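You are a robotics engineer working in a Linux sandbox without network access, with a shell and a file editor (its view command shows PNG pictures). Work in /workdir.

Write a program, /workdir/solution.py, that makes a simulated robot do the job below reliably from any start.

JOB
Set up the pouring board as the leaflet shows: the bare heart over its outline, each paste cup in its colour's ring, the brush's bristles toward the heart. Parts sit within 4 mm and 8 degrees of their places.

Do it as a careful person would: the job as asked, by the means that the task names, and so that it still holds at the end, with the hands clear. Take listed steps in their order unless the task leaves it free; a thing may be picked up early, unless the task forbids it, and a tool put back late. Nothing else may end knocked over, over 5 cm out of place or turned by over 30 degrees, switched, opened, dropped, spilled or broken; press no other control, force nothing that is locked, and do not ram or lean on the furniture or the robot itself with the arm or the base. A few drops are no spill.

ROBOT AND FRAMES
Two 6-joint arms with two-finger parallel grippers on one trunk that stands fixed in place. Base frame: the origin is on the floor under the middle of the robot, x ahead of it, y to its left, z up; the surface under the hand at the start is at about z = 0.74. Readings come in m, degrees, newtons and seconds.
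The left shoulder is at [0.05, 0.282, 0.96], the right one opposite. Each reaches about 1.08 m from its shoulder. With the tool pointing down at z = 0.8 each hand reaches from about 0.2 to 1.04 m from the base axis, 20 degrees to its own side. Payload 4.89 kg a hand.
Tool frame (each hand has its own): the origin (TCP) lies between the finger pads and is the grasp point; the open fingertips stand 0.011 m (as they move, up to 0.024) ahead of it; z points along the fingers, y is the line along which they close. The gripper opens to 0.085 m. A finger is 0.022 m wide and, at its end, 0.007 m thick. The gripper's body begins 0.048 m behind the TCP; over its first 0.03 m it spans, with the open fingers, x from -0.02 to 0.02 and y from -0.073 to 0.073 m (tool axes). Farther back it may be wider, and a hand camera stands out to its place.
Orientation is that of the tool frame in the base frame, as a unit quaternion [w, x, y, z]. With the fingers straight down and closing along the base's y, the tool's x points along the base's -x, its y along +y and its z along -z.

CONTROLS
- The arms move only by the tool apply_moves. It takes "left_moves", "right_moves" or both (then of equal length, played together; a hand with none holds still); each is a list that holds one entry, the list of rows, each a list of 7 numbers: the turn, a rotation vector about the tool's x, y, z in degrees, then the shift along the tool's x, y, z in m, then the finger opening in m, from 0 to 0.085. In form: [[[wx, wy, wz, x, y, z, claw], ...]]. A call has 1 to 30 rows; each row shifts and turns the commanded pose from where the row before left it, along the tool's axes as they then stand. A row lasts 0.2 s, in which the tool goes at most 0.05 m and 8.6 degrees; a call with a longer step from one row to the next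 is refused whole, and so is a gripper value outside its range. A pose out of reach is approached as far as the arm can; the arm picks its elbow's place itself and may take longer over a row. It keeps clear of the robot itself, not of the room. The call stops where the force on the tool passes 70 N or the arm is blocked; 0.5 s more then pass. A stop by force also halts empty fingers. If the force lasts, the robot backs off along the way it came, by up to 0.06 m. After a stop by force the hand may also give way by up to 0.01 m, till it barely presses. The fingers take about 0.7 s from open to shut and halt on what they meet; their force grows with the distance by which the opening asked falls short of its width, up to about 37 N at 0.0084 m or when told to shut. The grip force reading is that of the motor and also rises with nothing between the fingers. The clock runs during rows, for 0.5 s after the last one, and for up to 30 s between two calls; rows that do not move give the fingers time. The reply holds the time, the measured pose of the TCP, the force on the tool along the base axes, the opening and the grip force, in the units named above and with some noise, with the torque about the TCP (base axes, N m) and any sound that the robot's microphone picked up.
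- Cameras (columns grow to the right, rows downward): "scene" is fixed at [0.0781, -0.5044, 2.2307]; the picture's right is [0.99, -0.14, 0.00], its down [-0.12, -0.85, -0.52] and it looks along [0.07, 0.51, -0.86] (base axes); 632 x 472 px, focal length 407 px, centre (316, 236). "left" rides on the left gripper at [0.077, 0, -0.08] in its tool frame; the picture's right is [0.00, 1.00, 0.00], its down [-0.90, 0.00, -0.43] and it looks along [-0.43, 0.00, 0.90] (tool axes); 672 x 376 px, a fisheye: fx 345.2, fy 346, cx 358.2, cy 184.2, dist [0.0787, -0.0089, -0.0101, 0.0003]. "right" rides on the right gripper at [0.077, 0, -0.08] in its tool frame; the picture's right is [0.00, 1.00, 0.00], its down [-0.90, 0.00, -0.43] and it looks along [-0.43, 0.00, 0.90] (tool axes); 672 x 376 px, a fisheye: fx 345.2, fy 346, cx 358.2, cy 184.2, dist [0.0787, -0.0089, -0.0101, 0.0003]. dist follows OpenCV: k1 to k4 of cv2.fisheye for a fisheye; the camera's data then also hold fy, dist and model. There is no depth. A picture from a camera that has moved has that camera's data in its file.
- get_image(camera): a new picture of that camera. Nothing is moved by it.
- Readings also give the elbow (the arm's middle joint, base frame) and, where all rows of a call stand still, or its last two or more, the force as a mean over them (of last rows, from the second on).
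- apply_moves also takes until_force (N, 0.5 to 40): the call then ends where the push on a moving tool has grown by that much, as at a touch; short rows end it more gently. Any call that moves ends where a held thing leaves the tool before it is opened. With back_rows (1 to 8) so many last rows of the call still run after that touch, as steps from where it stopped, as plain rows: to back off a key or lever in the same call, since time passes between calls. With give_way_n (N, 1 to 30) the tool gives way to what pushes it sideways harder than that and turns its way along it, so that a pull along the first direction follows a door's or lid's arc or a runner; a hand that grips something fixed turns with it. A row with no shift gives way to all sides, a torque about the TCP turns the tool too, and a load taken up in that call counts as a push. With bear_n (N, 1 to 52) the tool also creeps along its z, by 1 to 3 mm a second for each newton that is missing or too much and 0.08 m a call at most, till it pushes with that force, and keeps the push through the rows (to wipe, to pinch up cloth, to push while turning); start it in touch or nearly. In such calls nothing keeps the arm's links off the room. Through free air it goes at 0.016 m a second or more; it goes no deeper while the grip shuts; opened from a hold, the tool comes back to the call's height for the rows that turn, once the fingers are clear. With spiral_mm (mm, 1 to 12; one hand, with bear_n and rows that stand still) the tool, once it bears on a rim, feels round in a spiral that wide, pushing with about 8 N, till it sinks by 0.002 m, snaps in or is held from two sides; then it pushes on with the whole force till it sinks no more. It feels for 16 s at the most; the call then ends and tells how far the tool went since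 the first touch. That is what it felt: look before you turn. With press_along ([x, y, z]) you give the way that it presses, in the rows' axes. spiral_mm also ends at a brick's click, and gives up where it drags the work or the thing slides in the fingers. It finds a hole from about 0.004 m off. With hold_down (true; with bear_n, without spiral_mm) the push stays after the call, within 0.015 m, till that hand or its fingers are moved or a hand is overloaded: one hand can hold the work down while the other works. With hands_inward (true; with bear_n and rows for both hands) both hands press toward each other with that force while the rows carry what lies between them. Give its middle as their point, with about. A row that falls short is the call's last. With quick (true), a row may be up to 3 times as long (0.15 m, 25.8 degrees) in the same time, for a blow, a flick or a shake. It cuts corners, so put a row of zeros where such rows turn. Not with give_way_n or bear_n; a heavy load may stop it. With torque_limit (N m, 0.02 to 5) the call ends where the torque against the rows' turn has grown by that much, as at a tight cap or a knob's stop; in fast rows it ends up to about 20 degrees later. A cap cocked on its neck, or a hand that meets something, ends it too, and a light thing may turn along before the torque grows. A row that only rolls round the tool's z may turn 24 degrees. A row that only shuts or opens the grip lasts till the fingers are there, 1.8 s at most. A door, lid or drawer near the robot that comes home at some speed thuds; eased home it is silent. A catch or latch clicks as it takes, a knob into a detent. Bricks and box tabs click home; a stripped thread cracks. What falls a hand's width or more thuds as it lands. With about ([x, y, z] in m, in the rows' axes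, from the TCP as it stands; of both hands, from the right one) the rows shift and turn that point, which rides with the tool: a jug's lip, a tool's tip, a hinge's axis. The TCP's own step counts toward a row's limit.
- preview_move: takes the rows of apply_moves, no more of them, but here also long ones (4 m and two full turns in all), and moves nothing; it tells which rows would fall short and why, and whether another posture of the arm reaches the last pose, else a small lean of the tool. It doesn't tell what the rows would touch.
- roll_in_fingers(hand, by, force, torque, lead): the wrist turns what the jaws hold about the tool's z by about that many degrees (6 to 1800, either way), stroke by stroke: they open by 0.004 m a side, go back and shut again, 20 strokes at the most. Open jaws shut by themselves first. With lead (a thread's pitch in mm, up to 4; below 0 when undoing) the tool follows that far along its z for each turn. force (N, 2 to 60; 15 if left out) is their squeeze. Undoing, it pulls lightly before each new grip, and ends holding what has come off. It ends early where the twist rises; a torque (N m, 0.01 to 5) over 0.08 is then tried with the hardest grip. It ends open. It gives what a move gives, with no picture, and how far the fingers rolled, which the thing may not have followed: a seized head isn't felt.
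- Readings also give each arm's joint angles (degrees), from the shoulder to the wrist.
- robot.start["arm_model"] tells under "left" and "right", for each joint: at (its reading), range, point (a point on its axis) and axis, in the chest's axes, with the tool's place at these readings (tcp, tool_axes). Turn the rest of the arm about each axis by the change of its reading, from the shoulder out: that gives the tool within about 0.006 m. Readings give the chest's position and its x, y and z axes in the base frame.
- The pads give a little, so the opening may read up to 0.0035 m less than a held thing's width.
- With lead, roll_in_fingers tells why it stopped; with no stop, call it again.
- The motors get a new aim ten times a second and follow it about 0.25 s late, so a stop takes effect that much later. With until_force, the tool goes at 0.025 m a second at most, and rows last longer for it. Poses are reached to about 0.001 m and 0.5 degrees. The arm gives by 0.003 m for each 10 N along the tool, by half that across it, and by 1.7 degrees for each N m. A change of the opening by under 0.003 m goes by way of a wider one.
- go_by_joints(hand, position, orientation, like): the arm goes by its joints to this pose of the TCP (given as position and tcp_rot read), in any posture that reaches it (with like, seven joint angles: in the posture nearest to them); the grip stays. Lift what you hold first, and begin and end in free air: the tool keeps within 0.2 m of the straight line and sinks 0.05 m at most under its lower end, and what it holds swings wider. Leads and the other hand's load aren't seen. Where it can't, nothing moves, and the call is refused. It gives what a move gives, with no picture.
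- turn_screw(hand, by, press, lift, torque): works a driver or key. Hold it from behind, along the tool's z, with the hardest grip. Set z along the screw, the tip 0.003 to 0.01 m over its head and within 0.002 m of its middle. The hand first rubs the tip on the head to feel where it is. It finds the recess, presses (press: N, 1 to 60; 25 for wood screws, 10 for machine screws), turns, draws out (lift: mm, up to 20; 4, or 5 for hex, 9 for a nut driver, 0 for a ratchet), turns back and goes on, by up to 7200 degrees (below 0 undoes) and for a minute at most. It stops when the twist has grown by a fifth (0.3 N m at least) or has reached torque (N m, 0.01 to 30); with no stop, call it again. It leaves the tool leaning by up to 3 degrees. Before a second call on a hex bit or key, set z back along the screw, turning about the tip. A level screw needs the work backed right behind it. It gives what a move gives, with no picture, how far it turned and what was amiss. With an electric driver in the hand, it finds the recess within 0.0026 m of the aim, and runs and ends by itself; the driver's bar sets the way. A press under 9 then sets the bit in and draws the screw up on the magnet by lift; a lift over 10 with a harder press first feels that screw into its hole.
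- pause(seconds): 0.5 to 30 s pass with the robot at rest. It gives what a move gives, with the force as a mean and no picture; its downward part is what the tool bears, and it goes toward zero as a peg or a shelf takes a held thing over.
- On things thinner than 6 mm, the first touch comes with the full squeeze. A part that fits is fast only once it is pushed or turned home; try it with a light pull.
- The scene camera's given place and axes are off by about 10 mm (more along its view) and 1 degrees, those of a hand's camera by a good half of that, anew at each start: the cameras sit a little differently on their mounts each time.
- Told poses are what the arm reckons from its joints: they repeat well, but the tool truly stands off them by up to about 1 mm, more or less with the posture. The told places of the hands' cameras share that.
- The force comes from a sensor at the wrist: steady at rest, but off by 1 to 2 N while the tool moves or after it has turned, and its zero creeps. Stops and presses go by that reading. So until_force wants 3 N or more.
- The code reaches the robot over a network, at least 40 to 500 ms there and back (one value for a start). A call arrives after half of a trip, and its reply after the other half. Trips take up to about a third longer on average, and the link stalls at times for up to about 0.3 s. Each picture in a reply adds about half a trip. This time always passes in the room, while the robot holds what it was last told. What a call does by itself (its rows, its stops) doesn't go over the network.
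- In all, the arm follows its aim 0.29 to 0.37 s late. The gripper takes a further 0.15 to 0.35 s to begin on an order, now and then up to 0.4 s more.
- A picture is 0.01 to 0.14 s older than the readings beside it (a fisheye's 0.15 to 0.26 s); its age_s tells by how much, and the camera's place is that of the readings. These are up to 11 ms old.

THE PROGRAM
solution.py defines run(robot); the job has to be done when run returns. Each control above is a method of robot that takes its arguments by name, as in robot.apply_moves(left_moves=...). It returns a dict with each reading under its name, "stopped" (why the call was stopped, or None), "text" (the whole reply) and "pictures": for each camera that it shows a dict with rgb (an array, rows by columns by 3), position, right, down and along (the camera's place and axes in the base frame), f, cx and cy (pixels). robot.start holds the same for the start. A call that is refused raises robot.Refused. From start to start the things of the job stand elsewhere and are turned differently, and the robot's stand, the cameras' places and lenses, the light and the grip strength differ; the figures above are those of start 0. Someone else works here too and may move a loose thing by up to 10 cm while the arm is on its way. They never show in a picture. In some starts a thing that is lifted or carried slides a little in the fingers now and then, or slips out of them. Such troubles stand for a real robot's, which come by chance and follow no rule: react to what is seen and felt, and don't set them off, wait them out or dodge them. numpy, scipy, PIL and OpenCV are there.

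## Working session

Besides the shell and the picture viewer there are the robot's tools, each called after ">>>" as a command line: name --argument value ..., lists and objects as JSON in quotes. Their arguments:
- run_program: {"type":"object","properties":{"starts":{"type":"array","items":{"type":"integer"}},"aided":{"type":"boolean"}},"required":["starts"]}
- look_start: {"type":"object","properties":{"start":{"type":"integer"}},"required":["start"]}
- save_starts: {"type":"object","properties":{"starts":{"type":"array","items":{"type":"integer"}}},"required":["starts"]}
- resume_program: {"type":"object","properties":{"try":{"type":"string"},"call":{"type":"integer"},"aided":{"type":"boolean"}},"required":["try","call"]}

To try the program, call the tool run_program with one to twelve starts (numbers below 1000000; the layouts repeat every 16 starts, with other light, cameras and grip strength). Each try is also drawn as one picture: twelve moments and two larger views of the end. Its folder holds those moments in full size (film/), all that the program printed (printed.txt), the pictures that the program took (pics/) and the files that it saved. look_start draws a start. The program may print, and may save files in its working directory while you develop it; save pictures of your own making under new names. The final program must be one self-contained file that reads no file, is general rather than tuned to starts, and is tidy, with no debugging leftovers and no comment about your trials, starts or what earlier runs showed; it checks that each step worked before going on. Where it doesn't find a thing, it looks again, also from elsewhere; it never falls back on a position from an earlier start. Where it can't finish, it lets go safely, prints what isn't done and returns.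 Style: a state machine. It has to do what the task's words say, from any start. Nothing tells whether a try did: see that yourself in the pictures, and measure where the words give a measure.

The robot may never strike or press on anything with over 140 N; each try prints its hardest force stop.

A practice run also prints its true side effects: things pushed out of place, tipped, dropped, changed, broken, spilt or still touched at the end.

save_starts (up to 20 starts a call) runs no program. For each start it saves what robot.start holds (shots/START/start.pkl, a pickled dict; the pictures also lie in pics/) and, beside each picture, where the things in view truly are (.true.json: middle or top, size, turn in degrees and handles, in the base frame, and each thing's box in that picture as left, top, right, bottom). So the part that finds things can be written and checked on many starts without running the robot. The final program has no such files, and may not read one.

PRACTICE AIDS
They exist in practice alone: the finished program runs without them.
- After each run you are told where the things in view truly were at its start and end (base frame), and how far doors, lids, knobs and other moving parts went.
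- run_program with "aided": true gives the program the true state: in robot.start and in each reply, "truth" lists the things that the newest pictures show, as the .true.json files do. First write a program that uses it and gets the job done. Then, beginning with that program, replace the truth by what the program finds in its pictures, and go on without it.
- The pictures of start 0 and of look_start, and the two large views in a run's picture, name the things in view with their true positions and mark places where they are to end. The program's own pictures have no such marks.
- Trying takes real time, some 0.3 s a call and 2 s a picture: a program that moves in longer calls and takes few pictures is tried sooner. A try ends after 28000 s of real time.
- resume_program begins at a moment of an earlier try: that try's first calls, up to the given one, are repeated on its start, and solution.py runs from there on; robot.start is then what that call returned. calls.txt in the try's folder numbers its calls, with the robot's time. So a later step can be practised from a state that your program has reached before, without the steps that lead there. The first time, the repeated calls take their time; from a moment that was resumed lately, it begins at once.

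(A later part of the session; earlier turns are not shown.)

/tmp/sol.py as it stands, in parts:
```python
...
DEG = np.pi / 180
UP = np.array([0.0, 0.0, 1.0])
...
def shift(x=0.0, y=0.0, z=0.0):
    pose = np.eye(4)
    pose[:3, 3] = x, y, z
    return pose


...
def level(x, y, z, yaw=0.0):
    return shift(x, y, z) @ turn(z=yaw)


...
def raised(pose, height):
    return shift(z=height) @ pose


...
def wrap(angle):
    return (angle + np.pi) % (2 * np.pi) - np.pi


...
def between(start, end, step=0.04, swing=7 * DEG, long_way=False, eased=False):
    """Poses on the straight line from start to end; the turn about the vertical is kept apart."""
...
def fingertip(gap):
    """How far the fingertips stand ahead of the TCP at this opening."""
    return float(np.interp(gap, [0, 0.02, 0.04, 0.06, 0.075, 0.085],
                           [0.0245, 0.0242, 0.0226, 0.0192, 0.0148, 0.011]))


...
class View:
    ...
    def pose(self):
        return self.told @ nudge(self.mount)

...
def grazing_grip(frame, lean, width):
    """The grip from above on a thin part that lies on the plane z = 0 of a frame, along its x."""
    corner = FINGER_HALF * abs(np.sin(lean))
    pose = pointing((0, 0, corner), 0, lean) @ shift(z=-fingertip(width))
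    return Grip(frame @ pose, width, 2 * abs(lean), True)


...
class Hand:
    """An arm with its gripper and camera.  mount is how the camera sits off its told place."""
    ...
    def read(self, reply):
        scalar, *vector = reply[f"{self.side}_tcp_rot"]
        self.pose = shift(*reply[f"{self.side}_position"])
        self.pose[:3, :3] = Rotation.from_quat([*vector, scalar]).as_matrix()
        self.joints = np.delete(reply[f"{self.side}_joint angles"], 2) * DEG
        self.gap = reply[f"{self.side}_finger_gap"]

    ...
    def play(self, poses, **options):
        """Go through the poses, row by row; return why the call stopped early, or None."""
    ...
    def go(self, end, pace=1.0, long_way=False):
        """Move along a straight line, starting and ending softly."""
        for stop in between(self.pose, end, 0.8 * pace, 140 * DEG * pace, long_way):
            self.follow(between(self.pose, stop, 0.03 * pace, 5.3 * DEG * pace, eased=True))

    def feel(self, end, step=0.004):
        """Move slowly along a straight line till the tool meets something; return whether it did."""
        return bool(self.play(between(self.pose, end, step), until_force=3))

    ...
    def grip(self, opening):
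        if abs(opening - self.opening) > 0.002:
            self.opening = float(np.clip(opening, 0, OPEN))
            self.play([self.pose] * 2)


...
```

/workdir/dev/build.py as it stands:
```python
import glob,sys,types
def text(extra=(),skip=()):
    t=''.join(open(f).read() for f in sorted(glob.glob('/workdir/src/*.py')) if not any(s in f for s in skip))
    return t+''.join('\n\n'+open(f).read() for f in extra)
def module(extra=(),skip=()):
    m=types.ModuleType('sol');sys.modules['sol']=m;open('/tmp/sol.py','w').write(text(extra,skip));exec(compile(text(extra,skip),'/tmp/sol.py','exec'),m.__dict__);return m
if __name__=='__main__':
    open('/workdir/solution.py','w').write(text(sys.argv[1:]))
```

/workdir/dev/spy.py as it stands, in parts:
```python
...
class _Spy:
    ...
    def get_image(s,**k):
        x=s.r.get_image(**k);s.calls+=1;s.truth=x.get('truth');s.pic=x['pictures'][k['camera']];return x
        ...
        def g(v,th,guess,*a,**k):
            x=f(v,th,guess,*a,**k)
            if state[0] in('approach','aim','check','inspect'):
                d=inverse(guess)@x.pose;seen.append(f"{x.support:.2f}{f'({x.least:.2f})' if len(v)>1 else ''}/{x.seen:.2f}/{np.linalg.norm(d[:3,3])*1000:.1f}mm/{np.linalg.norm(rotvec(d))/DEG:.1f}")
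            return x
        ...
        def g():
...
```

```bash
cd /workdir && cat > dev/brief.sh <<'E'
#!/bin/bash
# episodes after drops or troubles
for d in /workdir/runs/$1; do echo "== $(basename $d)"; python - $d/log.txt <<'P'
import sys
L=open(sys.argv[1]).read().split('\n');on=False
for l in L:
    if l.startswith(('DROP','!!','SKIP','Traceback')): on=True
    if on and 'SOUND' not in l and not l.startswith('recover'): print(l[:190])
    if 'check' in l and 'seat True' in l: on=False
P
done
E
chmod +x dev/brief.sh; dev/brief.sh '019*10[67]'
```

```text
== 019_start106
DROP riser cup 1 from [0.557 0.147 0.814]
!! carry c57 v19 Trouble('the riser cup 1 has slipped out of the fingers') err [-1.1 -0.3  0. ] tilt 0.0/0
SKIP lost riser cup 1
search c185 v58 t673 cpu638 21 views riser cup 1 at [0.  0.  0.3] err [-559.  195. -440.] tilt 0.0/0
plan c185 v58 t673 cpu2 riser cup 3 left lean 0,0 cost 0.2  from [ 0.559 -0.195  0.74 ]
  approach c195 v61 t721 cpu0 err [-1.4 -1.3  0. ] tilt 0.0/0 0.89/1.00/2.2mm/0.0 0.92/1.00/0.3mm/0.0 0.89/1.00/0.4mm/0.0
  grasp c197 v61 t725 cpu0 gap 0.0456
DROP riser cup 3 from [0.561 0.057 0.813]
!! carry c201 v61 Trouble('the riser cup 3 has slipped out of the fingers') err [-1.4 -1.3  0. ] tilt 0.0/0
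search c208 v63 t745 cpu1 2 views riser cup 3 at [ 0.553 -0.038  0.74 ] err [-0.5 -1.   0. ] tilt 0.0/0
inspect c219 v65 t774 cpu1 
plan c219 v65 t774 cpu2 riser cup 3 left lean 0,0 cost 0.1  from [ 0.553 -0.038  0.74 ]
  approach c228 v68 t789 cpu0 err [-0.6 -1.6  0. ] tilt 0.0/0 0.87/1.00/0.6mm/0.0 0.90/1.00/0.6mm/0.0 0.93/1.00/0.3mm/0.0
  grasp c230 v68 t793 cpu0 gap 0.0452
  aim c234 v69 t799 cpu0 err [-0.6 -1.4  0.2] tilt 0.1/6 B[-0.1 -0.4] 0.60/0.58/2.1mm/0.0
  set_down c240 v69 t809 cpu0  feel True [-0.2  0.4  2.5]
  check c241 v70 t809 cpu0 err [-0.7 -0.4 -0. ] tilt 0.0/0 seat True off 0.8 B[-0.3 -0.2] 0.89/1.00/0.8mm/0.0
DROP silver paste cup from [ 0.72  -0.033  0.844]
!! carry c340 v88 Trouble('the silver paste cup has slipped out of the fingers') err [-0.5 -1.2  0.5] tilt 0.0/0
search c358 v94 t1076 cpu176 3 views silver paste cup at [ 0.703 -0.118  0.759] err [-0.3 -0.1  0.9] tilt 79.3/82
inspect c368 v96 t1127 cpu1  B[-0.4 -0.3] 1.00/1.00/0.3mm/0.0
plan c368 v96 t1127 cpu3 silver paste cup right lean 25,60 cost 1.4 STOP from [ 0.703 -0.118  0.759]
  approach c379 v99 t1154 cpu0 err [-0.4 -1.8  0.9] tilt 79.3/82 0.88/1.00/1.9mm/1.9 0.82/1.00/2.0mm/1.8 0.72/1.00/3.2mm/4.2
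  grasp c381 v99 t1158 cpu0 gap 0.0548
  aim c385 v100 t1168 cpu0 err [-1.  -1.3  2.3] tilt 0.2/3 B[0.6 0.5] 0.95/0.56/2.2mm/0.0
  set_down c391 v100 t1178 cpu0  feel True [-0.2 -0.3  2.3]
  check c392 v101 t1178 cpu0 err [-0.2 -0.9  0.5] tilt 0.0/0 seat False off 0.3 B[0.4 0.8] 0.89/1.00/0.3mm/0.0
plan c392 v101 t1178 cpu2 silver paste cup left lean 0,0 cost 0.2  from [ 0.524 -0.048  0.74 ]
  approach c404 v104 t1208 cpu0 err [-1.  -1.8  0.5] tilt 0.0/0 0.89/1.00/1.2mm/0.0 0.83/1.00/0.7mm/0.0 0.68/1.00/0.6mm/0.0
  grasp c406 v104 t1213 cpu0 gap 0.0544
  aim c410 v105 t1219 cpu0 err [-0.6 -2.1  0.7] tilt 0.2/0 B[-0.6 -0.7] 0.94/0.58/0.3mm/0.0
  set_down c416 v105 t1230 cpu0  feel True [0.  0.  0.4]
  check c417 v106 t1230 cpu0 err [-1.3 -2.3  0.5] tilt 0.0/0 seat True off 0.6 B[-0.4 -0.8] 0.94/0.94/0.6mm/0.0
DROP gold paste cup from [ 0.622 -0.237  0.814]
!! carry c434 v109 Trouble('the gold paste cup has slipped out of the fingers') err [-0.8 -0.1  0.5] tilt 0.0/0
search c441 v111 t1275 cpu0 2 views gold paste cup at [ 0.596 -0.282  0.74 ] err [-0.4 -0.2  0.5] tilt 0.0/0
inspect c451 v113 t1296 cpu1  B[-0.1 -0.4] 1.00/1.00/0.4mm/0.1 B[-0.   0.1] 0.95/0.97/1.3mm/0.0
plan c451 v113 t1296 cpu2 gold paste cup left lean 0,0 cost 0.2  from [ 0.596 -0.282  0.74 ]
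  approach c460 v116 t1313 cpu0 err [-1.3 -1.3  0.5] tilt 0.0/0 0.98/1.00/1.4mm/0.0 0.98/1.00/0.2mm/0.0 0.94/0.96/0.2mm/0.0
  grasp c462 v116 t1317 cpu0 gap 0.0536
  aim c466 v117 t1323 cpu0 err [-1.  -1.7  0.6] tilt 0.1/0 B[-1.1 -1. ] 0.97/0.56/1.0mm/0.0
  set_down c472 v117 t1334 cpu0  feel True [-0.1 -0.2  0.3]
  check c473 v118 t1334 cpu0 err [-1.1 -1.4  0.5] tilt 0.0/0 seat True off 0.3 B[-0.7 -0.8] 0.97/0.94/0.3mm/0.0
DROP red paste cup from [ 0.798 -0.055  0.864]
!! carry c490 v121 Trouble('the red paste cup has slipped out of the fingers') err [-1.   0.2  0.5] tilt 0.0/0
search c506 v127 t1430 cpu138 3 views red paste cup at [ 0.808 -0.145  0.759] err [ 0.1  0.5 -0.2] tilt 82.2/82
inspect c515 v129 t1480 cpu1  B[-0.4 -0.4] 1.00/1.00/0.4mm/0.0 B[ 0.5 -0.1] 0.99/0.97/0.2mm/0.0 B[ 0.5 -0.1] 0.92/0.92/1.7mm/0.0
plan c515 v129 t1480 cpu3 red paste cup right lean 22,60 cost 0.5 STOP from [ 0.808 -0.145  0.759]
  approach c527 v132 t1507 cpu0 err [ 0.2  0.6 -0.2] tilt 82.2/82 0.98/1.00/0.5mm/0.8 0.97/1.00/0.9mm/0.8 0.97/0.81/0.3mm/0.0
  grasp c529 v132 t1512 cpu0 gap 0.0504
  aim c534 v133 t1522 cpu0 err [-0.9 -0.4 -0.9] tilt 0.2/1 B[0.4 0.5] 0.97/0.63/1.0mm/0.0
  set_down c540 v133 t1533 cpu0  feel True [ 0.2 -0.1 -0.9]
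  check c541 v134 t1533 cpu0 err [-0.9  1.   0.5] tilt 0.0/0 seat False off 1.0 B[-0.2 -0.4] 0.97/1.00/1.0mm/0.0
plan c541 v134 t1533 cpu1 red paste cup left lean 0,0 cost 0.5  from [ 0.524 -0.047  0.74 ]
  approach c553 v137 t1563 cpu0 err [-1.6 -1.1  0.5] tilt 0.0/0 0.97/1.00/2.1mm/0.0 0.95/1.00/0.0mm/0.0 0.90/1.00/0.3mm/0.0
  grasp c555 v137 t1568 cpu0 gap 0.054
  aim c559 v138 t1574 cpu0 err [-1.  -2.4 -0.5] tilt 0.3/1 B[-1.  -0.5] 0.95/0.56/0.6mm/0.0
  set_down c565 v138 t1585 cpu0  feel True [-0.3  0.3  0.1]
  check c566 v139 t1585 cpu0 err [-0.9 -1.   0.5] tilt 0.0/0 seat True off 1.2 B[-0.8 -0.6] 0.97/0.94/1.2mm/0.0
DROP dropper from [ 0.731 -0.096  0.828]
!! carry c583 v142 Trouble('the dropper has slipped out of the fingers') err [-0.9  0.3  0. ] tilt 0.0/0
search c601 v148 t1685 cpu99 3 views dropper at [ 0.742 -0.161  0.756] err [-0.4  0.1 -1.3] tilt 74.8/73
inspect c611 v150 t1737 cpu1  B[-0.4 -0.4] 1.00/1.00/0.1mm/0.0 B[ 0.5 -0. ] 0.99/0.97/0.2mm/0.0 B[ 0.5 -0. ] 0.93/0.92/0.3mm/0.0 B[ 0.5 -0. ] 0.94/0.92/0.8mm/0.0
plan c611 v150 t1737 cpu3 dropper left lean 17,60 cost 1.6 STOP from [ 0.742 -0.161  0.756]
  approach c620 v153 t1754 cpu0 err [-1.5 -2.9 -1.3] tilt 74.8/73 0.89/1.00/3.2mm/0.2 0.85/1.00/0.7mm/0.2 0.74/1.00/1.3mm/0.2
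  grasp c622 v153 t1758 cpu0 gap 0.0328
  aim c626 v154 t1767 cpu0 err [-0.5 -0.1 -8. ] tilt 0.1/2 B[-0.4 -0.9] 0.72/0.35/6.3mm/0.0
  set_down c632 v154 t1778 cpu0  feel False [-0.  -0.2 -3.4]
  check c633 v155 t1778 cpu0 err [-1.7 -1.5  0. ] tilt 0.0/0 seat False off 0.6 B[ 0.4 -0.5] 0.82/1.00/0.6mm/0.0
plan c633 v155 t1778 cpu2 dropper right lean 0,0 cost 0.2  from [ 0.524 -0.048  0.74 ]
  approach c645 v158 t1810 cpu0 err [-0.  -0.2  0. ] tilt 0.0/0 0.85/1.00/2.1mm/0.0 0.87/1.00/0.4mm/0.0 0.85/0.96/0.3mm/0.0
  grasp c647 v158 t1814 cpu0 gap 0.0328
  aim c651 v159 t1820 cpu0 err [ 0.2 -0.5  0.4] tilt 0.1/0 B[0.2 0.1] 0.98/0.58/0.5mm/0.0
  set_down c657 v159 t1830 cpu0  feel True [-0.4 -0.1  0.4]
  check c658 v160 t1830 cpu0 err [-0.3 -0.6 -0. ] tilt 0.0/0 seat True off 0.4 B[0.1 0.4] 0.76/1.00/0.4mm/0.0
DROP brush from [0.575 0.056 0.845]
!! carry c676 v163 Trouble('the brush has slipped out of the fingers') err [-0.4 -1.   0. ] tilt 0.0/18 yaw 0.3
search c692 v169 t1931 cpu51 3 views brush at [0.571 0.096 0.744] err [-0.4 -1.2 -0.2] tilt 1.2/18 yaw -0.0
inspect c703 v171 t1977 cpu1  B[-0.3 -0.4] 0.99/1.00/0.1mm/0.0 B[ 0.4 -0. ] 0.97/0.98/0.6mm/0.0 B[ 0.3 -0. ] 0.93/0.92/0.2mm/0.0 B[0.3 0. ] 0.96/0.92/0.3mm/0.0 B[0.3 0. ] 0.68/1.00/0.7mm/0.0
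plan c703 v171 t1977 cpu0 brush right lean 1,0 cost 1.9  from [0.571 0.096 0.744]
  approach c714 v174 t2000 cpu0 err [ 0.4 -1.7 -0.2] tilt 1.2/18 yaw -0.0 0.85/1.00/0.9mm/0.0 0.91/1.00/0.4mm/0.0 0.89/0.99/0.7mm/0.1
  grasp c718 v174 t2007 cpu0 gap 0.0076
  aim c722 v175 t2012 cpu0 err [-0.4 -0.9  0.6] tilt 0.2/18 yaw 0.0 B[-0.1  0.1] 0.82/0.41/0.4mm/0.0
  set_down c728 v175 t2023 cpu0  feel True [ 0.   0.3 -0.1]
  check c729 v176 t2023 cpu0 err [-0.1 -1.5  0. ] tilt 0.0/18 yaw -0.0 seat True off 0.2 B[-0.2  0.4] 0.84/0.97/0.2mm/0.0
DROP stir stick from [0.515 0.215 0.822]
!! carry c746 v179 Trouble('the stir stick has slipped out of the fingers') err [-0.8 -0.3 -0. ] tilt 2.3/2 yaw 0.4
SKIP lost stir stick
search c871 v218 t2460 cpu150 21 views stir stick at [0.  0.  0.3] 
plan c871 v218 t2460 cpu0 
inspect c882 v220 t2501 cpu1  B[-0.2 -0.6] 1.00/1.00/0.2mm/0.0 B[ 0.3 -0.1] 0.94/0.98/0.3mm/0.0 B[ 0.3 -0. ] 0.91/0.92/0.2mm/0.0 B[ 0.3 -0. ] 0.97/0.92/0.1mm/0.0 B[ 0.3 -0. ] 0.72/1.00/0.1mm
  finish c885 v220 t2509 cpu0 

== 019_start107
DROP riser cup 2 from [0.733 0.123 0.829]
!! carry c80 v24 Trouble('the riser cup 2 has slipped out of the fingers') err [-0.5  0.3  0. ] tilt 0.0/0
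search c87 v26 t195 cpu21 2 views riser cup 2 at [0.705 0.095 0.754] err [ 3.8 -0.  -6. ] tilt 0.0/14
inspect c97 v28 t241 cpu1  B[ 0.2 -0.3] 0.97/1.00/0.5mm/0.0
plan c97 v28 t241 cpu2 riser cup 2 left lean 0,0 cost 0.1  from [0.705 0.095 0.754]
  approach c105 v31 t254 cpu0 err [ 3.8 -0.  -6. ] tilt 0.0/14 0.54/1.00/0.3mm/0.0 0.54/1.00/1.9mm/0.0 0.54/1.00/2.6mm/0.0
  grasp c107 v31 t258 cpu0 gap 0.0464
  aim c111 v32 t262 cpu0 err [ 1.9 -3.4 -3.5] tilt 0.4/10 B[0.  0.1] 0.67/0.62/1.0mm/0.0
  set_down c115 v32 t268 cpu0  feel True [-0.3 -0.7  6.1]
  aim c116 v33 t268 cpu0 err [ 2.1 -3.4 -3.7] tilt 0.2/10 B[ 0.3 -0. ] 0.67/0.60/0.3mm/0.0
  set_down c120 v33 t274 cpu0  feel True [0.3 0.3 5.8]
  aim c121 v34 t274 cpu0 err [ 2.3 -3.1 -3.5] tilt 0.3/9 B[ 0.2 -0. ] 0.66/0.58/0.3mm/0.0
  set_down c125 v34 t280 cpu0  feel True [-0.1  0.1  5.9]
  aim c126 v35 t280 cpu0 err [ 1.7 -3.1 -3.8] tilt 0.0/9 B[-0. -0.] 0.66/0.58/0.2mm/0.0
  set_down c130 v35 t286 cpu0  feel True [ 0.2 -0.1  6.1]
  aim c131 v36 t286 cpu0 err [ 1.9 -3.1 -3.4] tilt 0.0/9 B[ 0.  -0.1] 0.66/0.60/0.2mm/0.0
  set_down c135 v36 t292 cpu0  feel True [0.  0.1 6.1]
  aim c136 v37 t292 cpu0 err [ 2.  -3.1 -3.6] tilt 0.0/9 B[-0.1  0. ] 0.63/0.57/0.2mm/0.0
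  set_down c140 v37 t298 cpu0  feel True [-0.1 -0.   5.8]
!! aim c141 v38 Trouble('the riser cup 2 cannot be set down as it is held') B[-0.  0.] 0.65/0.56/0.2mm/0.0 err [ 2.  -3.4 -4.1] tilt 0.0/9
   STOP stopped in row 2 (left hand): the held thing left the tool; the commanded pose is now the measured one 
!! carry c142 v38 Trouble('the left arm stopped in row 2 (left hand): the held thing left the tool; the commanded pose is now the measured one') err [ 2.  -3.4 -4.1] tilt 0.0/9
search c149 v40 t311 cpu20 2 views riser cup 2 at [0.727 0.135 0.754] err [-1.9  1.3 -3. ] tilt 0.0/8
inspect c160 v42 t359 cpu1  B[-0.1 -0.1] 0.97/1.00/0.5mm/0.0
plan c160 v42 t359 cpu2 riser cup 2 left lean 0,0 cost 0.1  from [0.727 0.135 0.754]
  approach c169 v45 t375 cpu0 err [-2.4 -0.3 -3. ] tilt 0.0/8 0.74/1.00/1.6mm/0.0 0.75/0.96/1.4mm/0.0 0.68/0.95/2.8mm/0.0
  grasp c171 v45 t379 cpu0 gap 0.0456
  aim c173 v46 t380 cpu0 err [-1.  -0.6 -1. ] tilt 0.2/7 B[ 0.1 -0.4] 0.68/0.61/1.9mm/0.0
  set_down c179 v46 t389 cpu0  feel True [0.3 0.2 4.6]
  check c180 v47 t389 cpu0 err [0.4 0.2 0. ] tilt 0.0/0 seat True off 1.4 B[-0.1 -0.3] 0.81/1.00/1.4mm/0.0
!! approach c187 v49 Trouble('the riser cup 3 is not where it was') 0.93/1.00/0.5mm/0.0 0.09/1.00/1.6mm/0.0 err [-25.6  65.7   0. ] tilt 0.0/0
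search c196 v51 t422 cpu1 2 views riser cup 3 at [ 0.784 -0.237  0.74 ] err [-1.  1.  0.] tilt 0.0/0
plan c196 v51 t422 cpu1 riser cup 4 left lean 0,0 cost 0.3  from [ 0.611 -0.199  0.74 ]
  approach c207 v54 t446 cpu0 err [-0.1 -0.2  0. ] tilt 0.0/0 0.91/1.00/1.3mm/0.0 0.94/1.00/0.5mm/0.0 0.92/1.00/0.2mm/0.0
  grasp c209 v54 t450 cpu0 gap 0.0451
  aim c213 v55 t458 cpu0 err [-0.8 -0.2 -0.2] tilt 0.1/1 B[-0.1  0. ] 0.89/0.58/0.4mm/0.0
  set_down c219 v55 t467 cpu0  feel True [ 0.3 -0.7  0.4]
  check c220 v56 t467 cpu0 err [-0.2 -0.3  0. ] tilt 0.0/0 seat True off 0.6 B[ 0.1 -0.2] 0.86/1.00/0.6mm/0.0
!! carry c339 v79 Trouble('the right arm stopped in row 5 (right hand): the held thing left the tool; the commanded pose is now the measured one') err [-0.9 -0.1  0.5] tilt 0.0/0
search c346 v81 t706 cpu1 2 views red paste cup at [ 0.864 -0.277  0.74 ] err [-1.4  0.6  0.5] tilt 0.0/0
inspect c355 v83 t725 cpu1  B[ 0.2 -0.2] 0.99/0.89/0.5mm/0.2 B[ 0.2 -0.2] 0.98/1.00/1.5mm/0.0 B[0.2 0.1] 0.92/0.94/0.7mm/0.0
plan c355 v83 t725 cpu1 red paste cup right lean 0,0 cost 0.4  from [ 0.864 -0.277  0.74 ]
  approach c366 v86 t747 cpu0 err [-1.   1.5  0.5] tilt 0.0/0 0.99/1.00/1.0mm/0.0 0.98/1.00/0.3mm/0.0 0.97/0.79/0.4mm/0.0
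  grasp c368 v86 t751 cpu0 gap 0.0543
  aim c372 v87 t758 cpu0 err [-1.   0.9 -0.5] tilt 0.1/0 B[-0.   0.6] 0.93/0.48/1.0mm/0.0
  set_down c378 v87 t769 cpu0  feel True [ 0.2  0.  -0.4]
  check c379 v88 t769 cpu0 err [-1.1  1.1  0.5] tilt 0.0/0 seat True off 0.5 B[0.1 0.4] 0.98/0.94/0.5mm/0.0
DROP dropper from [0.625 0.051 0.865]
!! carry c394 v91 Trouble('the dropper has slipped out of the fingers') err [-1.1 -0.2  0. ] tilt 0.0/0
search c416 v97 t875 cpu105 3 views dropper at [ 0.59  -0.208  0.757] err [-1.3  1.1  0.5] tilt 91.0/90
inspect c424 v99 t924 cpu1  B[-0.  -0.4] 0.99/0.89/0.2mm/0.0 B[-0.  -0.4] 0.98/1.00/0.5mm/0.0 B[0.5 0.3] 0.74/0.96/1.2mm/0.0 B[0.6 0.3] 0.96/0.93/0.6mm/0.0
plan c424 v99 t924 cpu4 dropper left lean 31,60 cost 1.5 STOP from [ 0.59  -0.208  0.757]
  approach c433 v102 t942 cpu0 err [-1.2  0.4  0.5] tilt 91.0/90 0.90/1.00/0.9mm/0.3 0.84/1.00/0.1mm/0.0 0.78/1.00/0.2mm/0.1
  grasp c435 v102 t946 cpu0 gap 0.0327
  aim c439 v103 t959 cpu0 err [ 0.1 -1.1  2.1] tilt 0.3/1 B[-0.1  0.5] 0.91/0.32/1.2mm/0.0
  set_down c445 v103 t969 cpu0  feel True [0.1 0.3 1.9]
  check c446 v104 t969 cpu0 err [-0.6  0.1  0. ] tilt 0.0/0 seat False off 1.2 B[-0.1  0.9] 0.89/1.00/1.2mm/0.0
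plan c446 v104 t969 cpu2 dropper left lean 0,0 cost 0.2  from [ 0.596 -0.047  0.74 ]
  approach c455 v107 t987 cpu0 err [-1.   0.7  0. ] tilt 0.0/0 0.83/1.00/0.7mm/0.0 0.81/1.00/0.2mm/0.0 0.82/0.96/0.4mm/0.0
  grasp c457 v107 t991 cpu0 gap 0.0324
  aim c461 v108 t997 cpu0 err [-0.5  0.4 -0.1] tilt 0.3/1 B[0.1 0.2] 0.97/0.56/0.2mm/0.0
  set_down c467 v108 t1008 cpu0  feel True [0.  0.  0.2]
  check c468 v109 t1008 cpu0 err [-1.   0.5  0. ] tilt 0.0/0 seat True off 0.5 B[-0.3 -0.1] 0.80/1.00/0.5mm/0.0
DROP brush from [0.52  0.35  0.846]
!! carry c484 v112 Trouble('the brush has slipped out of the fingers') err [-0.3 -0.7  0. ] tilt 0.0/18 yaw 0.3
search c499 v118 t1099 cpu51 3 views brush at [0.511 0.369 0.742] err [-0.4 -0.4 -1.8] tilt 3.8/90 yaw 0.7
inspect c510 v120 t1145 cpu1  B[-0.3 -0.5] 0.99/0.88/0.4mm/0.0 B[-0.3 -0.5] 0.99/1.00/0.2mm/0.0 B[0.3 0.3] 0.80/0.96/0.6mm/0.0 B[0.3 0.3] 0.96/0.93/0.1mm/0.0 B[-0.3 -0.5] 0.63/1.00/0.8mm/0.0
plan c510 v120 t1145 cpu0 brush right lean 19,15 cost 3.4  from [0.511 0.369 0.742]
  approach c522 v123 t1170 cpu0 err [-0.9 -0.5 -1.8] tilt 3.8/90 yaw -0.1 0.76/1.00/0.5mm/0.8 0.74/1.00/0.2mm/0.0 0.74/0.93/0.8mm/0.1
  grasp c526 v123 t1176 cpu0 gap 0.0076
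  aim c530 v124 t1184 cpu0 err [1.  0.1 1.2] tilt 0.3/100 yaw 0.7 B[-0.8  0.5] 0.76/0.35/0.6mm/0.0
  set_down c536 v124 t1194 cpu0  feel True [0.  0.2 0.4]
  check c537 v125 t1194 cpu0 err [-1.9 -0.   0. ] tilt 0.0/101 yaw 0.2 seat True off 2.4 B[-0.6  0.5] 0.79/0.94/2.4mm/0.7
DROP stir stick from [0.521 0.311 0.822]
!! carry c555 v128 Trouble('the stir stick has slipped out of the fingers') err [-0.7  3.6 -0. ] tilt 0.3/2 yaw 0.4
search c570 v134 t1290 cpu48 3 views stir stick at [0.534 0.321 0.755] err [-0.1  0.1 -1.1] tilt 90.8/90 yaw 179.7
inspect c582 v136 t1332 cpu1  B[-0.1 -0.6] 0.99/0.88/0.3mm/0.0 B[-0.1 -0.6] 0.98/1.00/0.2mm/0.0 B[0.3 0.4] 0.81/0.96/0.1mm/0.0 B[0.3 0.4] 0.97/0.93/0.0mm/0.0 B[-0.1 -0.6] 0.63/1.00/0.1mm/0.0
plan c582 v136 t1332 cpu0 stir stick left lean 1,90 cost 1.1  from [0.534 0.321 0.755]
  approach c591 v139 t1346 cpu0 err [-0.2 -0.4 -1.1] tilt 90.8/90 yaw 179.7 0.99/1.00/0.6mm/0.0 0.99/1.00/0.2mm/0.0 1.00/0.72/0.5mm/0.1
  grasp c594 v139 t1352 cpu0 gap 0.0097
  aim c606 v141 t1386 cpu1 err [-0.6 -1.4  1. ] tilt 1.8/178 yaw -0.1 B[0. 0.] 0.95(0.88)/0.55/4.9mm/1.6
  set_down c613 v141 t1400 cpu0  feel True [-0.9 -0.2  1.1]
  check c620 v143 t1418 cpu1 err [-0.2  0.2 -0.1] tilt 3.2/177 yaw -180.0 seat True off 2.4 B[ 0.5 -0.3] 0.95(0.91)/0.66/1.0mm/3.2
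```

```bash
cd /workdir && dev/brief.sh '019*10[89]' | grep -v '^inspect' | cut -c1-170
```

```text
== 019_start108
DROP riser cup 1 from [0.674 0.199 0.828]
!! carry c54 v19 Trouble('the riser cup 1 has slipped out of the fingers') err [-1.3 -1.2  0. ] tilt 0.0/0
search c70 v25 t201 cpu103 3 views riser cup 1 at [0.75  0.2   0.762] err [-0.3 -0.4  0.4] tilt 19.0/17
plan c80 v27 t258 cpu2 riser cup 1 left lean 19,0 cost 0.1  from [0.75  0.2   0.762]
  approach c89 v30 t273 cpu0 err [-1.2  0.4  0.4] tilt 19.0/17 0.82/0.97/1.2mm/1.1 0.76/0.97/1.4mm/1.3 0.75/0.98/3.4mm/7.7
  grasp c91 v30 t277 cpu0 gap 0.0456
  aim c95 v31 t281 cpu0 err [-1.7  1.   1. ] tilt 0.2/2 B[0.  0.1] 0.78/0.61/0.4mm/0.0
  set_down c101 v31 t291 cpu0  feel True [ 0.3 -0.   1.5]
  check c102 v32 t291 cpu0 err [-1.5  0.1 -0. ] tilt 0.0/0 seat True off 0.9 B[-0.  -0.1] 0.91/1.00/0.9mm/0.0
DROP riser cup 2 from [0.694 0.039 0.864]
!! carry c163 v45 Trouble('the riser cup 2 has slipped out of the fingers') err [-0.3  0.8  0. ] tilt 0.0/0
search c174 v47 t422 cpu1 2 views riser cup 2 at [ 0.765 -0.011  0.74 ] err [-1.9 -0.1  0. ] tilt 0.0/0
plan c185 v49 t451 cpu2 riser cup 2 right lean 0,0 cost 0.3  from [ 0.765 -0.011  0.74 ]
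  approach c196 v52 t474 cpu0 err [-0.5  0.7  0. ] tilt 0.0/0 0.94/0.94/1.6mm/0.0 0.93/0.91/0.3mm/0.0 0.89/0.87/0.2mm/0.0
  grasp c198 v52 t478 cpu0 gap 0.0462
  aim c202 v53 t484 cpu0 err [-0.   0.8 -0.5] tilt 0.2/1 B[ 0.2 -0.1] 0.90/0.58/0.6mm/0.0
  set_down c208 v53 t494 cpu0  feel True [ 0.1  0.2 -0. ]
  check c209 v54 t494 cpu0 err [-0.4 -0.5  0. ] tilt 0.0/0 seat True off 0.7 B[0.1 0. ] 0.88/1.00/0.7mm/0.0
DROP dropper from [0.88  0.052 0.846]
!! carry c363 v83 Trouble('the dropper has slipped out of the fingers') err [0.8 1.  0. ] tilt 0.0/0
search c388 v89 t893 cpu79 3 views dropper at [ 0.917 -0.027  0.757] err [ 0.3 -0.3  0.8] tilt 90.4/90
plan c397 v91 t943 cpu3 dropper right lean 31,60 cost 1.3 STOP from [ 0.917 -0.027  0.757]
  approach c408 v94 t969 cpu0 err [0.4 0.3 0.8] tilt 90.4/90 0.90/1.00/0.6mm/0.3 0.86/1.00/0.3mm/0.1 0.74/1.00/1.4mm/0.1
  grasp c410 v94 t973 cpu0 gap 0.0326
  aim c415 v95 t987 cpu0 err [-0.8  1.3 -2.9] tilt 0.3/0 B[1.1 0.5] 0.78/0.34/3.7mm/0.0
  set_down c421 v95 t999 cpu0  feel True [-0.3  0.7 -3.2]
  check c422 v96 t999 cpu0 err [0.  1.2 0. ] tilt 0.0/0 seat False off 0.2 B[1.  0.6] 0.89/1.00/0.2mm/0.0
plan c422 v96 t999 cpu2 dropper left lean 0,0 cost 0.2  from [ 0.612 -0.064  0.74 ]
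  approach c433 v99 t1025 cpu0 err [-0.4  0.1  0. ] tilt 0.0/0 0.69/1.00/1.1mm/0.0 0.79/1.00/0.6mm/0.0 0.78/1.00/0.6mm/0.0
  grasp c435 v99 t1029 cpu0 gap 0.0323
  aim c439 v100 t1036 cpu0 err [-0.5 -0.6 -0.7] tilt 0.2/0 B[ 0.4 -0.6] 0.96/0.61/0.2mm/0.0
  set_down c445 v100 t1047 cpu0  feel True [ 0.4 -0.9 -0.5]
  check c446 v101 t1047 cpu0 err [-0.1  0.5  0. ] tilt 0.0/0 seat True off 0.7 B[ 0.2 -0.4] 0.72/1.00/0.7mm/0.0
DROP brush from [0.52  0.35  0.911]
!! carry c461 v104 Trouble('the brush has slipped out of the fingers') err [-0.2  0.1  0. ] tilt 0.0/18 yaw -0.1
SKIP lost brush
search c589 v143 t1495 cpu188 21 views brush at [0.  0.  0.3] err [-503. -376. -444.] tilt 0.0/18 yaw 100.0
plan c589 v143 t1495 cpu0 stir stick left lean 0,0 cost 0.7  from [0.598 0.351 0.752]
  approach c598 v146 t1519 cpu0 err [ 1.4  2.8 -0. ] tilt 1.5/2 yaw 0.3 0.98/0.67/0.6mm/4.0 0.99/0.66/0.1mm/0.4 0.98/0.66/0.2mm/2.8
  grasp c600 v146 t1523 cpu0 gap 0.002
DROP stir stick from [0.656 0.266 0.872]
!! carry c604 v146 Trouble('the stir stick has slipped out of the fingers') err [ 1.4  2.8 -0. ] tilt 1.5/2 yaw 0.3
search c621 v152 t1597 cpu47 3 views stir stick at [0.641 0.206 0.754] err [ 0.  -0.9 -1.1] tilt 89.7/90 yaw 0.3
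plan c632 v154 t1631 cpu0 stir stick left lean 20,70 cost 2.0  from [0.641 0.206 0.754]
  approach c641 v157 t1646 cpu0 err [ 0.5 -2.1 -1.1] tilt 89.7/90 yaw 0.4 0.99/1.00/1.3mm/0.1 0.99/1.00/0.6mm/0.1 0.98/1.00/0.3mm/0.1
  grasp c644 v157 t1652 cpu0 gap 0.0095
  aim c656 v159 t1688 cpu1 err [-0.6 -0.8 -1. ] tilt 2.2/179 yaw -0.6 B[0. 0.] 0.91(0.89)/0.51/7.2mm/2.3
   STOP None , 1.36] | left joints allow a turn about the tool's z of: [280.0, -60.0] | the left tool went since the first touch: [0.0005, -0.0008, -0.0024] | chest posit
  set_down c662 v159 t1712 cpu0  feel True [-0.4  0.1 26.9] feel True [ 0.1 -1.3 24.4]
  aim c669 v161 t1728 cpu1 err [-0.2  0.6 -0.1] tilt 0.7/179 yaw -0.4 B[0. 0.] 0.99(0.99)/0.52/3.1mm/0.6
  set_down c676 v161 t1742 cpu0  feel True [-0.5  0.2 -0.7]
  check c682 v163 t1758 cpu1 err [-1.3  0.2 -0. ] tilt 2.0/178 yaw -0.6 seat True off 1.4 B[ 0.1 -1.1] 0.91(0.88)/0.66/0.8mm/2.0
== 019_start109
DROP riser cup 1 from [0.779 0.133 0.829]
!! carry c83 v25 Trouble('the riser cup 1 has slipped out of the fingers') err [0.  0.5 0. ] tilt 0.0/0
search c90 v27 t198 cpu24 2 views riser cup 1 at [0.775 0.093 0.754] err [ 0.1 -1.7 -3. ] tilt 0.0/7
plan c102 v29 t250 cpu2 riser cup 1 left lean 0,0 cost 0.1  from [0.775 0.093 0.754]
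  approach c111 v32 t268 cpu0 err [-0.6  1.8 -3. ] tilt 0.0/7 0.63/1.00/3.6mm/0.0 0.71/1.00/1.2mm/0.0 0.62/1.00/3.2mm/0.0
  grasp c113 v32 t271 cpu0 gap 0.0472
  aim c117 v33 t276 cpu0 err [ 0.1  1.7 -1.1] tilt 0.3/7 B[-0.2  0.7] 0.64/0.63/2.6mm/0.0
  set_down c123 v33 t285 cpu0  feel True [ 0.1 -0.   1.9]
  check c124 v34 t285 cpu0 err [-0.6  0.4 -0. ] tilt 0.0/0 seat True off 1.8 B[-0.7  0.4] 0.84/1.00/1.8mm/0.0
!! carry c222 v52 Trouble('the right arm stopped in row 2 (right hand): the held thing left the tool; the commanded pose is now the measured one') err [0.4 0.3 0.5] tilt 
search c229 v54 t491 cpu1 2 views silver paste cup at [ 0.626 -0.289  0.74 ] err [ 0.1 -0.1  0.5] tilt 0.0/0
plan c238 v56 t510 cpu2 silver paste cup right lean 0,0 cost 0.3  from [ 0.626 -0.289  0.74 ]
  approach c249 v59 t534 cpu0 err [0.2 0.8 0.5] tilt 0.0/0 0.93/1.00/0.8mm/0.0 0.92/1.00/0.5mm/0.0 0.85/1.00/0.5mm/0.0
  grasp c251 v59 t537 cpu0 gap 0.0543
  aim c255 v60 t543 cpu0 err [-0.2  0.7  1. ] tilt 0.3/0 B[ 0.3 -0.1] 0.91/0.56/0.7mm/0.0
  set_down c261 v60 t554 cpu0  feel True [ 0.4 -0.1  0.7]
  check c262 v61 t554 cpu0 err [0.1 0.3 0.5] tilt 0.0/0 seat True off 0.4 B[ 0.3 -0.1] 0.93/0.94/0.4mm/0.0
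!! approach c291 v68 Trouble('the red paste cup is not where it was') 0.96/1.00/0.9mm/0.0 0.02/1.00/4.2mm/0.0 err [65.8  2.7  0.5] tilt 0.0/0
search c297 v70 t610 cpu1 2 views red paste cup at [ 0.7   -0.236  0.74 ] err [ 0.9 -0.4  0.5] tilt 0.0/0
plan c297 v70 t610 cpu1 red paste cup right lean 0,0 cost 0.4  from [ 0.7   -0.236  0.74 ]
  approach c306 v73 t624 cpu0 err [ 0.5 -0.2  0.5] tilt 0.0/0 0.98/1.00/0.4mm/0.0 0.99/1.00/0.2mm/0.0 0.99/1.00/0.4mm/0.0
  grasp c308 v73 t628 cpu0 gap 0.054
DROP red paste cup from [ 0.75  -0.113  0.864]
!! carry c312 v73 Trouble('the red paste cup has slipped out of the fingers') err [ 0.5 -0.2  0.5] tilt 0.0/0
search c319 v75 t645 cpu1 2 views red paste cup at [ 0.707 -0.171  0.74 ] err [1.1 0.2 0.5] tilt 0.0/0
plan c327 v77 t663 cpu1 red paste cup left lean 0,0 cost 0.3  from [ 0.707 -0.171  0.74 ]
  approach c336 v80 t680 cpu0 err [0.5 0.6 0.5] tilt 0.0/0 0.97/1.00/0.8mm/0.0 0.98/1.00/0.3mm/0.0 0.97/0.79/0.2mm/0.0
  grasp c338 v80 t684 cpu0 gap 0.054
  aim c342 v81 t690 cpu0 err [0.3 0.2 0.8] tilt 0.2/0 B[-0.6  0.3] 0.99/0.43/1.0mm/0.0
  set_down c348 v81 t700 cpu0  feel True [-0.3  0.   0.3]
  check c349 v82 t700 cpu0 err [-0.6  0.8  0.5] tilt 0.0/0 seat True off 0.5 B[-0.7  0. ] 0.98/0.94/0.5mm/0.0
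DROP dropper from [ 0.659 -0.061  0.844]
!! carry c364 v85 Trouble('the dropper has slipped out of the fingers') err [0.8 0.8 0. ] tilt 0.0/0
search c383 v91 t799 cpu108 3 views dropper at [ 0.655 -0.071  0.757] err [ 0.7 -0.8  0.7] tilt 90.5/90
plan c393 v93 t850 cpu3 dropper right lean 31,60 cost 1.1 STOP from [ 0.655 -0.071  0.757]
  approach c404 v96 t876 cpu0 err [ 1.1 -0.8  0.7] tilt 90.5/90 0.94/1.00/0.5mm/0.1 0.90/1.00/0.4mm/0.2 0.85/1.00/0.5mm/0.1
  grasp c406 v96 t880 cpu0 gap 0.0324
  aim c412 v97 t897 cpu0 err [ 2.6 -2.1  6.2] tilt 0.3/1 B[ 0.6 -0.1] 0.80/0.33/4.5mm/0.0
   STOP None  | right joints allow a turn about the tool's z of: [130.0, -220.0] | the right tool went since the first touch: [-0.0007, -0.0005, -0.0003] | chest position
  set_down c418 v97 t922 cpu0  feel True [0.8 0.7 6.1] feel True [0.2 0.3 5.7]
  aim c419 v98 t922 cpu0 err [ 1.9 -1.7  5.3] tilt 0.3/0 B[ 0.9 -0.2] 0.79/0.33/0.6mm/0.0
   STOP None  -0.3931, 1.276] | right joints allow a turn about the tool's z of: [130.0, -220.0] | the right tool went since the first touch: [0.0, -0.001, 0.0] | chest p
  set_down c427 v98 t950 cpu0  feel True [0.1 0.3 5.6] feel True [ 0.4 -0.7  5. ]
  check c428 v99 t950 cpu0 err [1.5 0.4 0. ] tilt 0.0/0 seat False off 2.1 B[0.6 0. ] 0.85/1.00/2.1mm/0.0
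plan c428 v99 t950 cpu2 dropper right lean 0,0 cost 0.2  from [ 0.538 -0.047  0.74 ]
  approach c438 v102 t971 cpu0 err [0.8 0.2 0. ] tilt 0.0/0 0.84/1.00/0.7mm/0.0 0.87/1.00/0.4mm/0.0 0.87/1.00/0.5mm/0.0
  grasp c440 v102 t975 cpu0 gap 0.0324
  aim c444 v103 t980 cpu0 err [0.7 0.1 0.2] tilt 0.1/0 B[ 0.3 -0.2] 0.94/0.62/0.5mm/0.0
  set_down c450 v103 t991 cpu0  feel True [-0.3  0.3  0.5]
  check c451 v104 t991 cpu0 err [ 0.3 -0.   0. ] tilt 0.0/0 seat True off 0.8 B[ 0.4 -0.1] 0.79/1.00/0.8mm/0.0
DROP brush from [0.529 0.203 0.845]
!! carry c469 v107 Trouble('the brush has slipped out of the fingers') err [-0.4  0.6  0. ] tilt 0.0/18 yaw -0.0
search c485 v113 t1091 cpu62 3 views brush at [0.486 0.25  0.743] err [-0.1  0.3 -1.2] tilt 2.1/90 yaw 0.3
plan c496 v115 t1139 cpu0 brush right lean 2,0 cost 2.3  from [0.486 0.25  0.743]
  approach c507 v118 t1163 cpu0 err [ 0.8 -0.3 -1.2] tilt 2.1/90 yaw 0.3 0.84/1.00/1.0mm/0.0 0.91/0.96/0.3mm/0.1 0.91/0.93/0.5mm/0.1
  grasp c511 v118 t1169 cpu0 gap 0.0075
  aim c515 v119 t1175 cpu0 err [ 0.4 -0.5  0.6] tilt 0.3/92 yaw -0.4 B[0.1 0.1] 0.58/0.47/0.3mm/0.0
  set_down c521 v119 t1184 cpu0  feel True [0.  0.5 1.4]
  check c522 v120 t1184 cpu0 err [ 0.6 -0.2 -0. ] tilt 0.0/90 yaw -0.5 seat True off 0.2 B[0. 0.] 0.68/0.97/0.2mm/0.1
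DROP stir stick from [0.547 0.128 0.822]
!! carry c540 v123 Trouble('the stir stick has slipped out of the fingers') err [ 0.3  4.1 -0. ] tilt 1.3/2 yaw 0.2
search c558 v129 t1290 cpu60 3 views stir stick at [0.528 0.158 0.742] err [-0.1  0.5 -0.4] tilt 91.2/90 yaw -0.3
plan c569 v131 t1338 cpu0 stir stick right lean 19,70 cost 2.6  from [0.528 0.158 0.742]
  approach c580 v134 t1361 cpu0 err [ 0.8  0.1 -0.4] tilt 91.2/90 yaw -0.6 0.99/0.81/1.2mm/0.3 1.00/0.75/0.2mm/0.1 1.00/0.75/0.3mm/0.1
!! grasp c583 v134 Trouble('the fingers did not shut on the stir stick') err [ 0.8  0.1 -0.4] tilt 91.2/90 yaw -0.6
search c601 v140 t1436 cpu53 3 views stir stick at [0.513 0.158 0.741] err [ 0.4  0.2 -0.9] tilt 91.1/90 yaw 0.6
plan c601 v140 t1436 cpu0 stir stick left lean 19,70 cost 3.5  from [0.513 0.158 0.741]
  approach c609 v143 t1463 cpu0 err [ 0.4 -0.1 -0.9] tilt 91.1/90 yaw 0.4 0.91/1.00/0.3mm/0.2 0.88/1.00/0.3mm/0.1 0.84/1.00/0.3mm/0.1
!! grasp c612 v143 Trouble('the fingers did not shut on the stir stick') err [ 0.4 -0.1 -0.9] tilt 91.1/90 yaw 0.4
search c630 v149 t1540 cpu58 3 views stir stick at [0.514 0.158 0.742] err [-0.4  0.1 -0.5] tilt 91.2/90 yaw -0.1
plan c630 v149 t1540 cpu0 stir stick left lean 21,70 cost 3.7  from [0.514 0.158 0.742]
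  approach c639 v152 t1569 cpu0 err [-0.4  0.8 -0.5] tilt 91.2/90 yaw -0.2 1.00/0.81/0.7mm/0.1 1.00/0.75/0.3mm/0.0 1.00/0.75/0.5mm/0.0
!! grasp c642 v152 Trouble('the fingers did not shut on the stir stick') err [-0.4  0.8 -0.5] tilt 91.2/90 yaw -0.2
search c659 v158 t1638 cpu57 3 views stir stick at [0.504 0.046 0.741] err [ 0.4  1.  -0.9] tilt 91.0/90 yaw 179.7
plan c659 v158 t1638 cpu0 stir stick right lean 39,50 cost 3.8  from [0.504 0.046 0.741]
  approach c670 v161 t1679 cpu0 err [ 1.4  1.1 -0.9] tilt 91.0/90 yaw 179.8 0.98/1.00/1.0mm/0.1 0.97/1.00/0.3mm/0.0 0.95/1.00/0.8mm/0.1
!! grasp c673 v161 Trouble('the fingers did not shut on the stir stick') err [ 1.4  1.1 -0.9] tilt 91.0/90 yaw 179.8
search c690 v167 t1752 cpu45 3 views stir stick at [0.504 0.053 0.741] err [-0.1  0.5 -1.2] tilt 90.9/90 yaw 179.7
plan c690 v167 t1752 cpu0 stir stick left lean 19,70 cost 4.3  from [0.504 0.053 0.741]
  approach c698 v170 t1778 cpu0 err [-0.2  0.6 -1.2] tilt 90.9/90 yaw 179.8 1.00/0.81/0.1mm/0.1 1.00/0.75/0.5mm/0.0 1.00/0.75/0.1mm/0.0
   STOP stopped in row 2 (left hand): the held thing left the tool; the commanded pose is now the measured one 
!! grasp c701 v170 Trouble('the fingers did not shut on the stir stick') err [-0.2  0.6 -1.2] tilt 90.9/90 yaw 179.8
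search c716 v176 t1843 cpu49 3 views stir stick at [0.512 0.061 0.741] err [ 0.2  0.4 -1.1] tilt 91.5/90 yaw 179.7
plan c716 v176 t1843 cpu0 stir stick left lean 38,50 cost 4.1  from [0.512 0.061 0.741]
  approach c725 v179 t1871 cpu0 err [ 0.3  1.2 -1.1] tilt 91.5/90 yaw 180.0 0.99/1.00/0.7mm/0.2 0.99/1.00/0.5mm/0.0 0.99/1.00/0.2mm/0.1
!! grasp c728 v179 Trouble('the fingers did not shut on the stir stick') err [ 0.3  1.2 -1.1] tilt 91.5/90 yaw 180.0
search c744 v185 t1941 cpu46 3 views stir stick at [0.517 0.058 0.741] err [ 0.4  0.9 -1.3] tilt 91.1/90 yaw 179.6
plan c744 v185 t1941 cpu0 stir stick right lean 19,70 cost 4.4  from [0.517 0.058 0.741]
  approach c756 v188 t1979 cpu0 err [ 1.5  1.8 -1.3] tilt 91.1/90 yaw 179.7 0.98/1.00/1.5mm/0.1 0.95/1.00/0.7mm/0.1 0.92/1.00/0.4mm/0.1
  grasp c760 v188 t1986 cpu0 gap 0.0096
   STOP stopped in row 22 (right hand): the held thing left the tool; the commanded pose is now the measured one 
!! carry c763 v188 Trouble('the right arm stopped in row 22 (right hand): the held thing left the tool; the commanded pose is now the measured one') err [ 1.5  1.8 -1.3] 
search c780 v194 t2057 cpu34 3 views stir stick at [ 0.55  -0.088  0.741] err [ 1.4  0.1 -1.1] tilt 91.3/90 yaw -179.7
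plan c788 v196 t2088 cpu0 stir stick right lean 19,70 cost 4.6  from [ 0.55  -0.088  0.741]
  approach c800 v199 t2113 cpu0 err [ 1.1 -0.  -1.1] tilt 91.3/90 yaw -179.8 1.00/0.81/0.2mm/0.1 1.00/0.75/0.5mm/0.1 1.00/0.75/0.2mm/0.1
!! grasp c802 v199 Trouble('the fingers did not shut on the stir stick') err [ 1.1 -0.  -1.1] tilt 91.3/90 yaw -179.8
search c817 v205 t2175 cpu37 3 views stir stick at [ 0.557 -0.078  0.74 ] err [ 1.9  0.3 -1.8] tilt 90.8/90 yaw -179.6
SKIP stuck stir stick
plan c817 v205 t2175 cpu0 
plan c817 v205 t2175 cpu0 
  finish c828 v207 t2214 cpu0 
```

```bash
cd /workdir && sed -n 575,586p runs/019_start109/calls.txt | cut -c1-200 && cat > dev/pinch.py <<'E'
np.set_printoptions(precision=4,suppress=True,linewidth=200)
def run(robot):
    h=Hand(robot,'right');h.opening=h.gap
    def truth():
        t=[t for t in robot.get_image(camera='right')['truth'] if 'stir' in t['name'] and 'size' in t][0];return t
    t=truth();print(t);head=np.arctan2(-h.pose[1,0],-h.pose[0,0])
    h.go(raised(h.pose,0.05),0.5)
    for lean,mode in [(0,'raise'),(0,'stay'),(20,'stay'),(20,'bear'),(20,'deep'),(40,'stay'),(40,'bear'),(10,'stay'),(20,'stay'),(20,'bear'),(20,'slow'),(30,'slow')]:
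        t=truth();y=t['yaw']*DEG+np.pi/2
        if abs(wrap(y-head))>np.pi/2: y+=np.pi
        if t['tilt']<80: print('tilt',t);break
        c=np.array([*t['centre'][:2],0.74]);g=grazing_grip(level(*c,y)@shift(x=-0.04),lean*DEG,0.01).pose
        h.grip(0.03);h.go(raised(g,0.03),0.5);h.go(raised(g,0.004),0.3)
        met=h.feel(raised(g,-0.005),0.001);z=h.pose[2,3]-g[2,3]
        if mode=='raise': h.go(raised(h.pose,fingertip(0.01)-fingertip(h.gap)),0.1)
        if mode=='deep': h.play([raised(h.pose,-0.001)])
        if mode=='bear':
            h.play([h.pose]*3,bear_n=5,press_along=(-UP@h.pose[:3,:3]).tolist());h.opening=0.001;h.play([h.pose]*8,bear_n=5,press_along=(-UP@h.pose[:3,:3]).tolist())
        elif mode=='slow':
            h.grip(0.014);h.feel(raised(h.pose,-0.003),0.001);h.grip(0.001)
        else: h.grip(0.001)
        g1=h.gap;z1=h.pose[2,3]-g[2,3]
        s=h.play(between(h.pose,raised(h.pose,0.03),0.006));t2=truth()
        print(lean,mode,'met',met,'z %.1f %.1f'%(z*1000,z1*1000),'gap',g1,h.gap,s,t2['centre'],t2['tilt'])
        if h.gap>0.001: h.feel(raised(g,0.001),0.004)
        h.grip(0.03);h.go(raised(h.pose,0.05),0.5)
E
python dev/build.py dev/pinch.py
```

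```text
575 1354.8 s get_image
576 1356.0 s apply_moves
577 1358.3 s apply_moves
578 1358.3 s get_image
579 1360.7 s apply_moves
580 1360.8 s get_image
581 1363.1 s apply_moves
582 1364.2 s apply_moves
583 1365.8 s apply_moves
584 1367.5 s apply_moves
585 1369.5 s apply_moves
586 1372.2 s apply_moves
```

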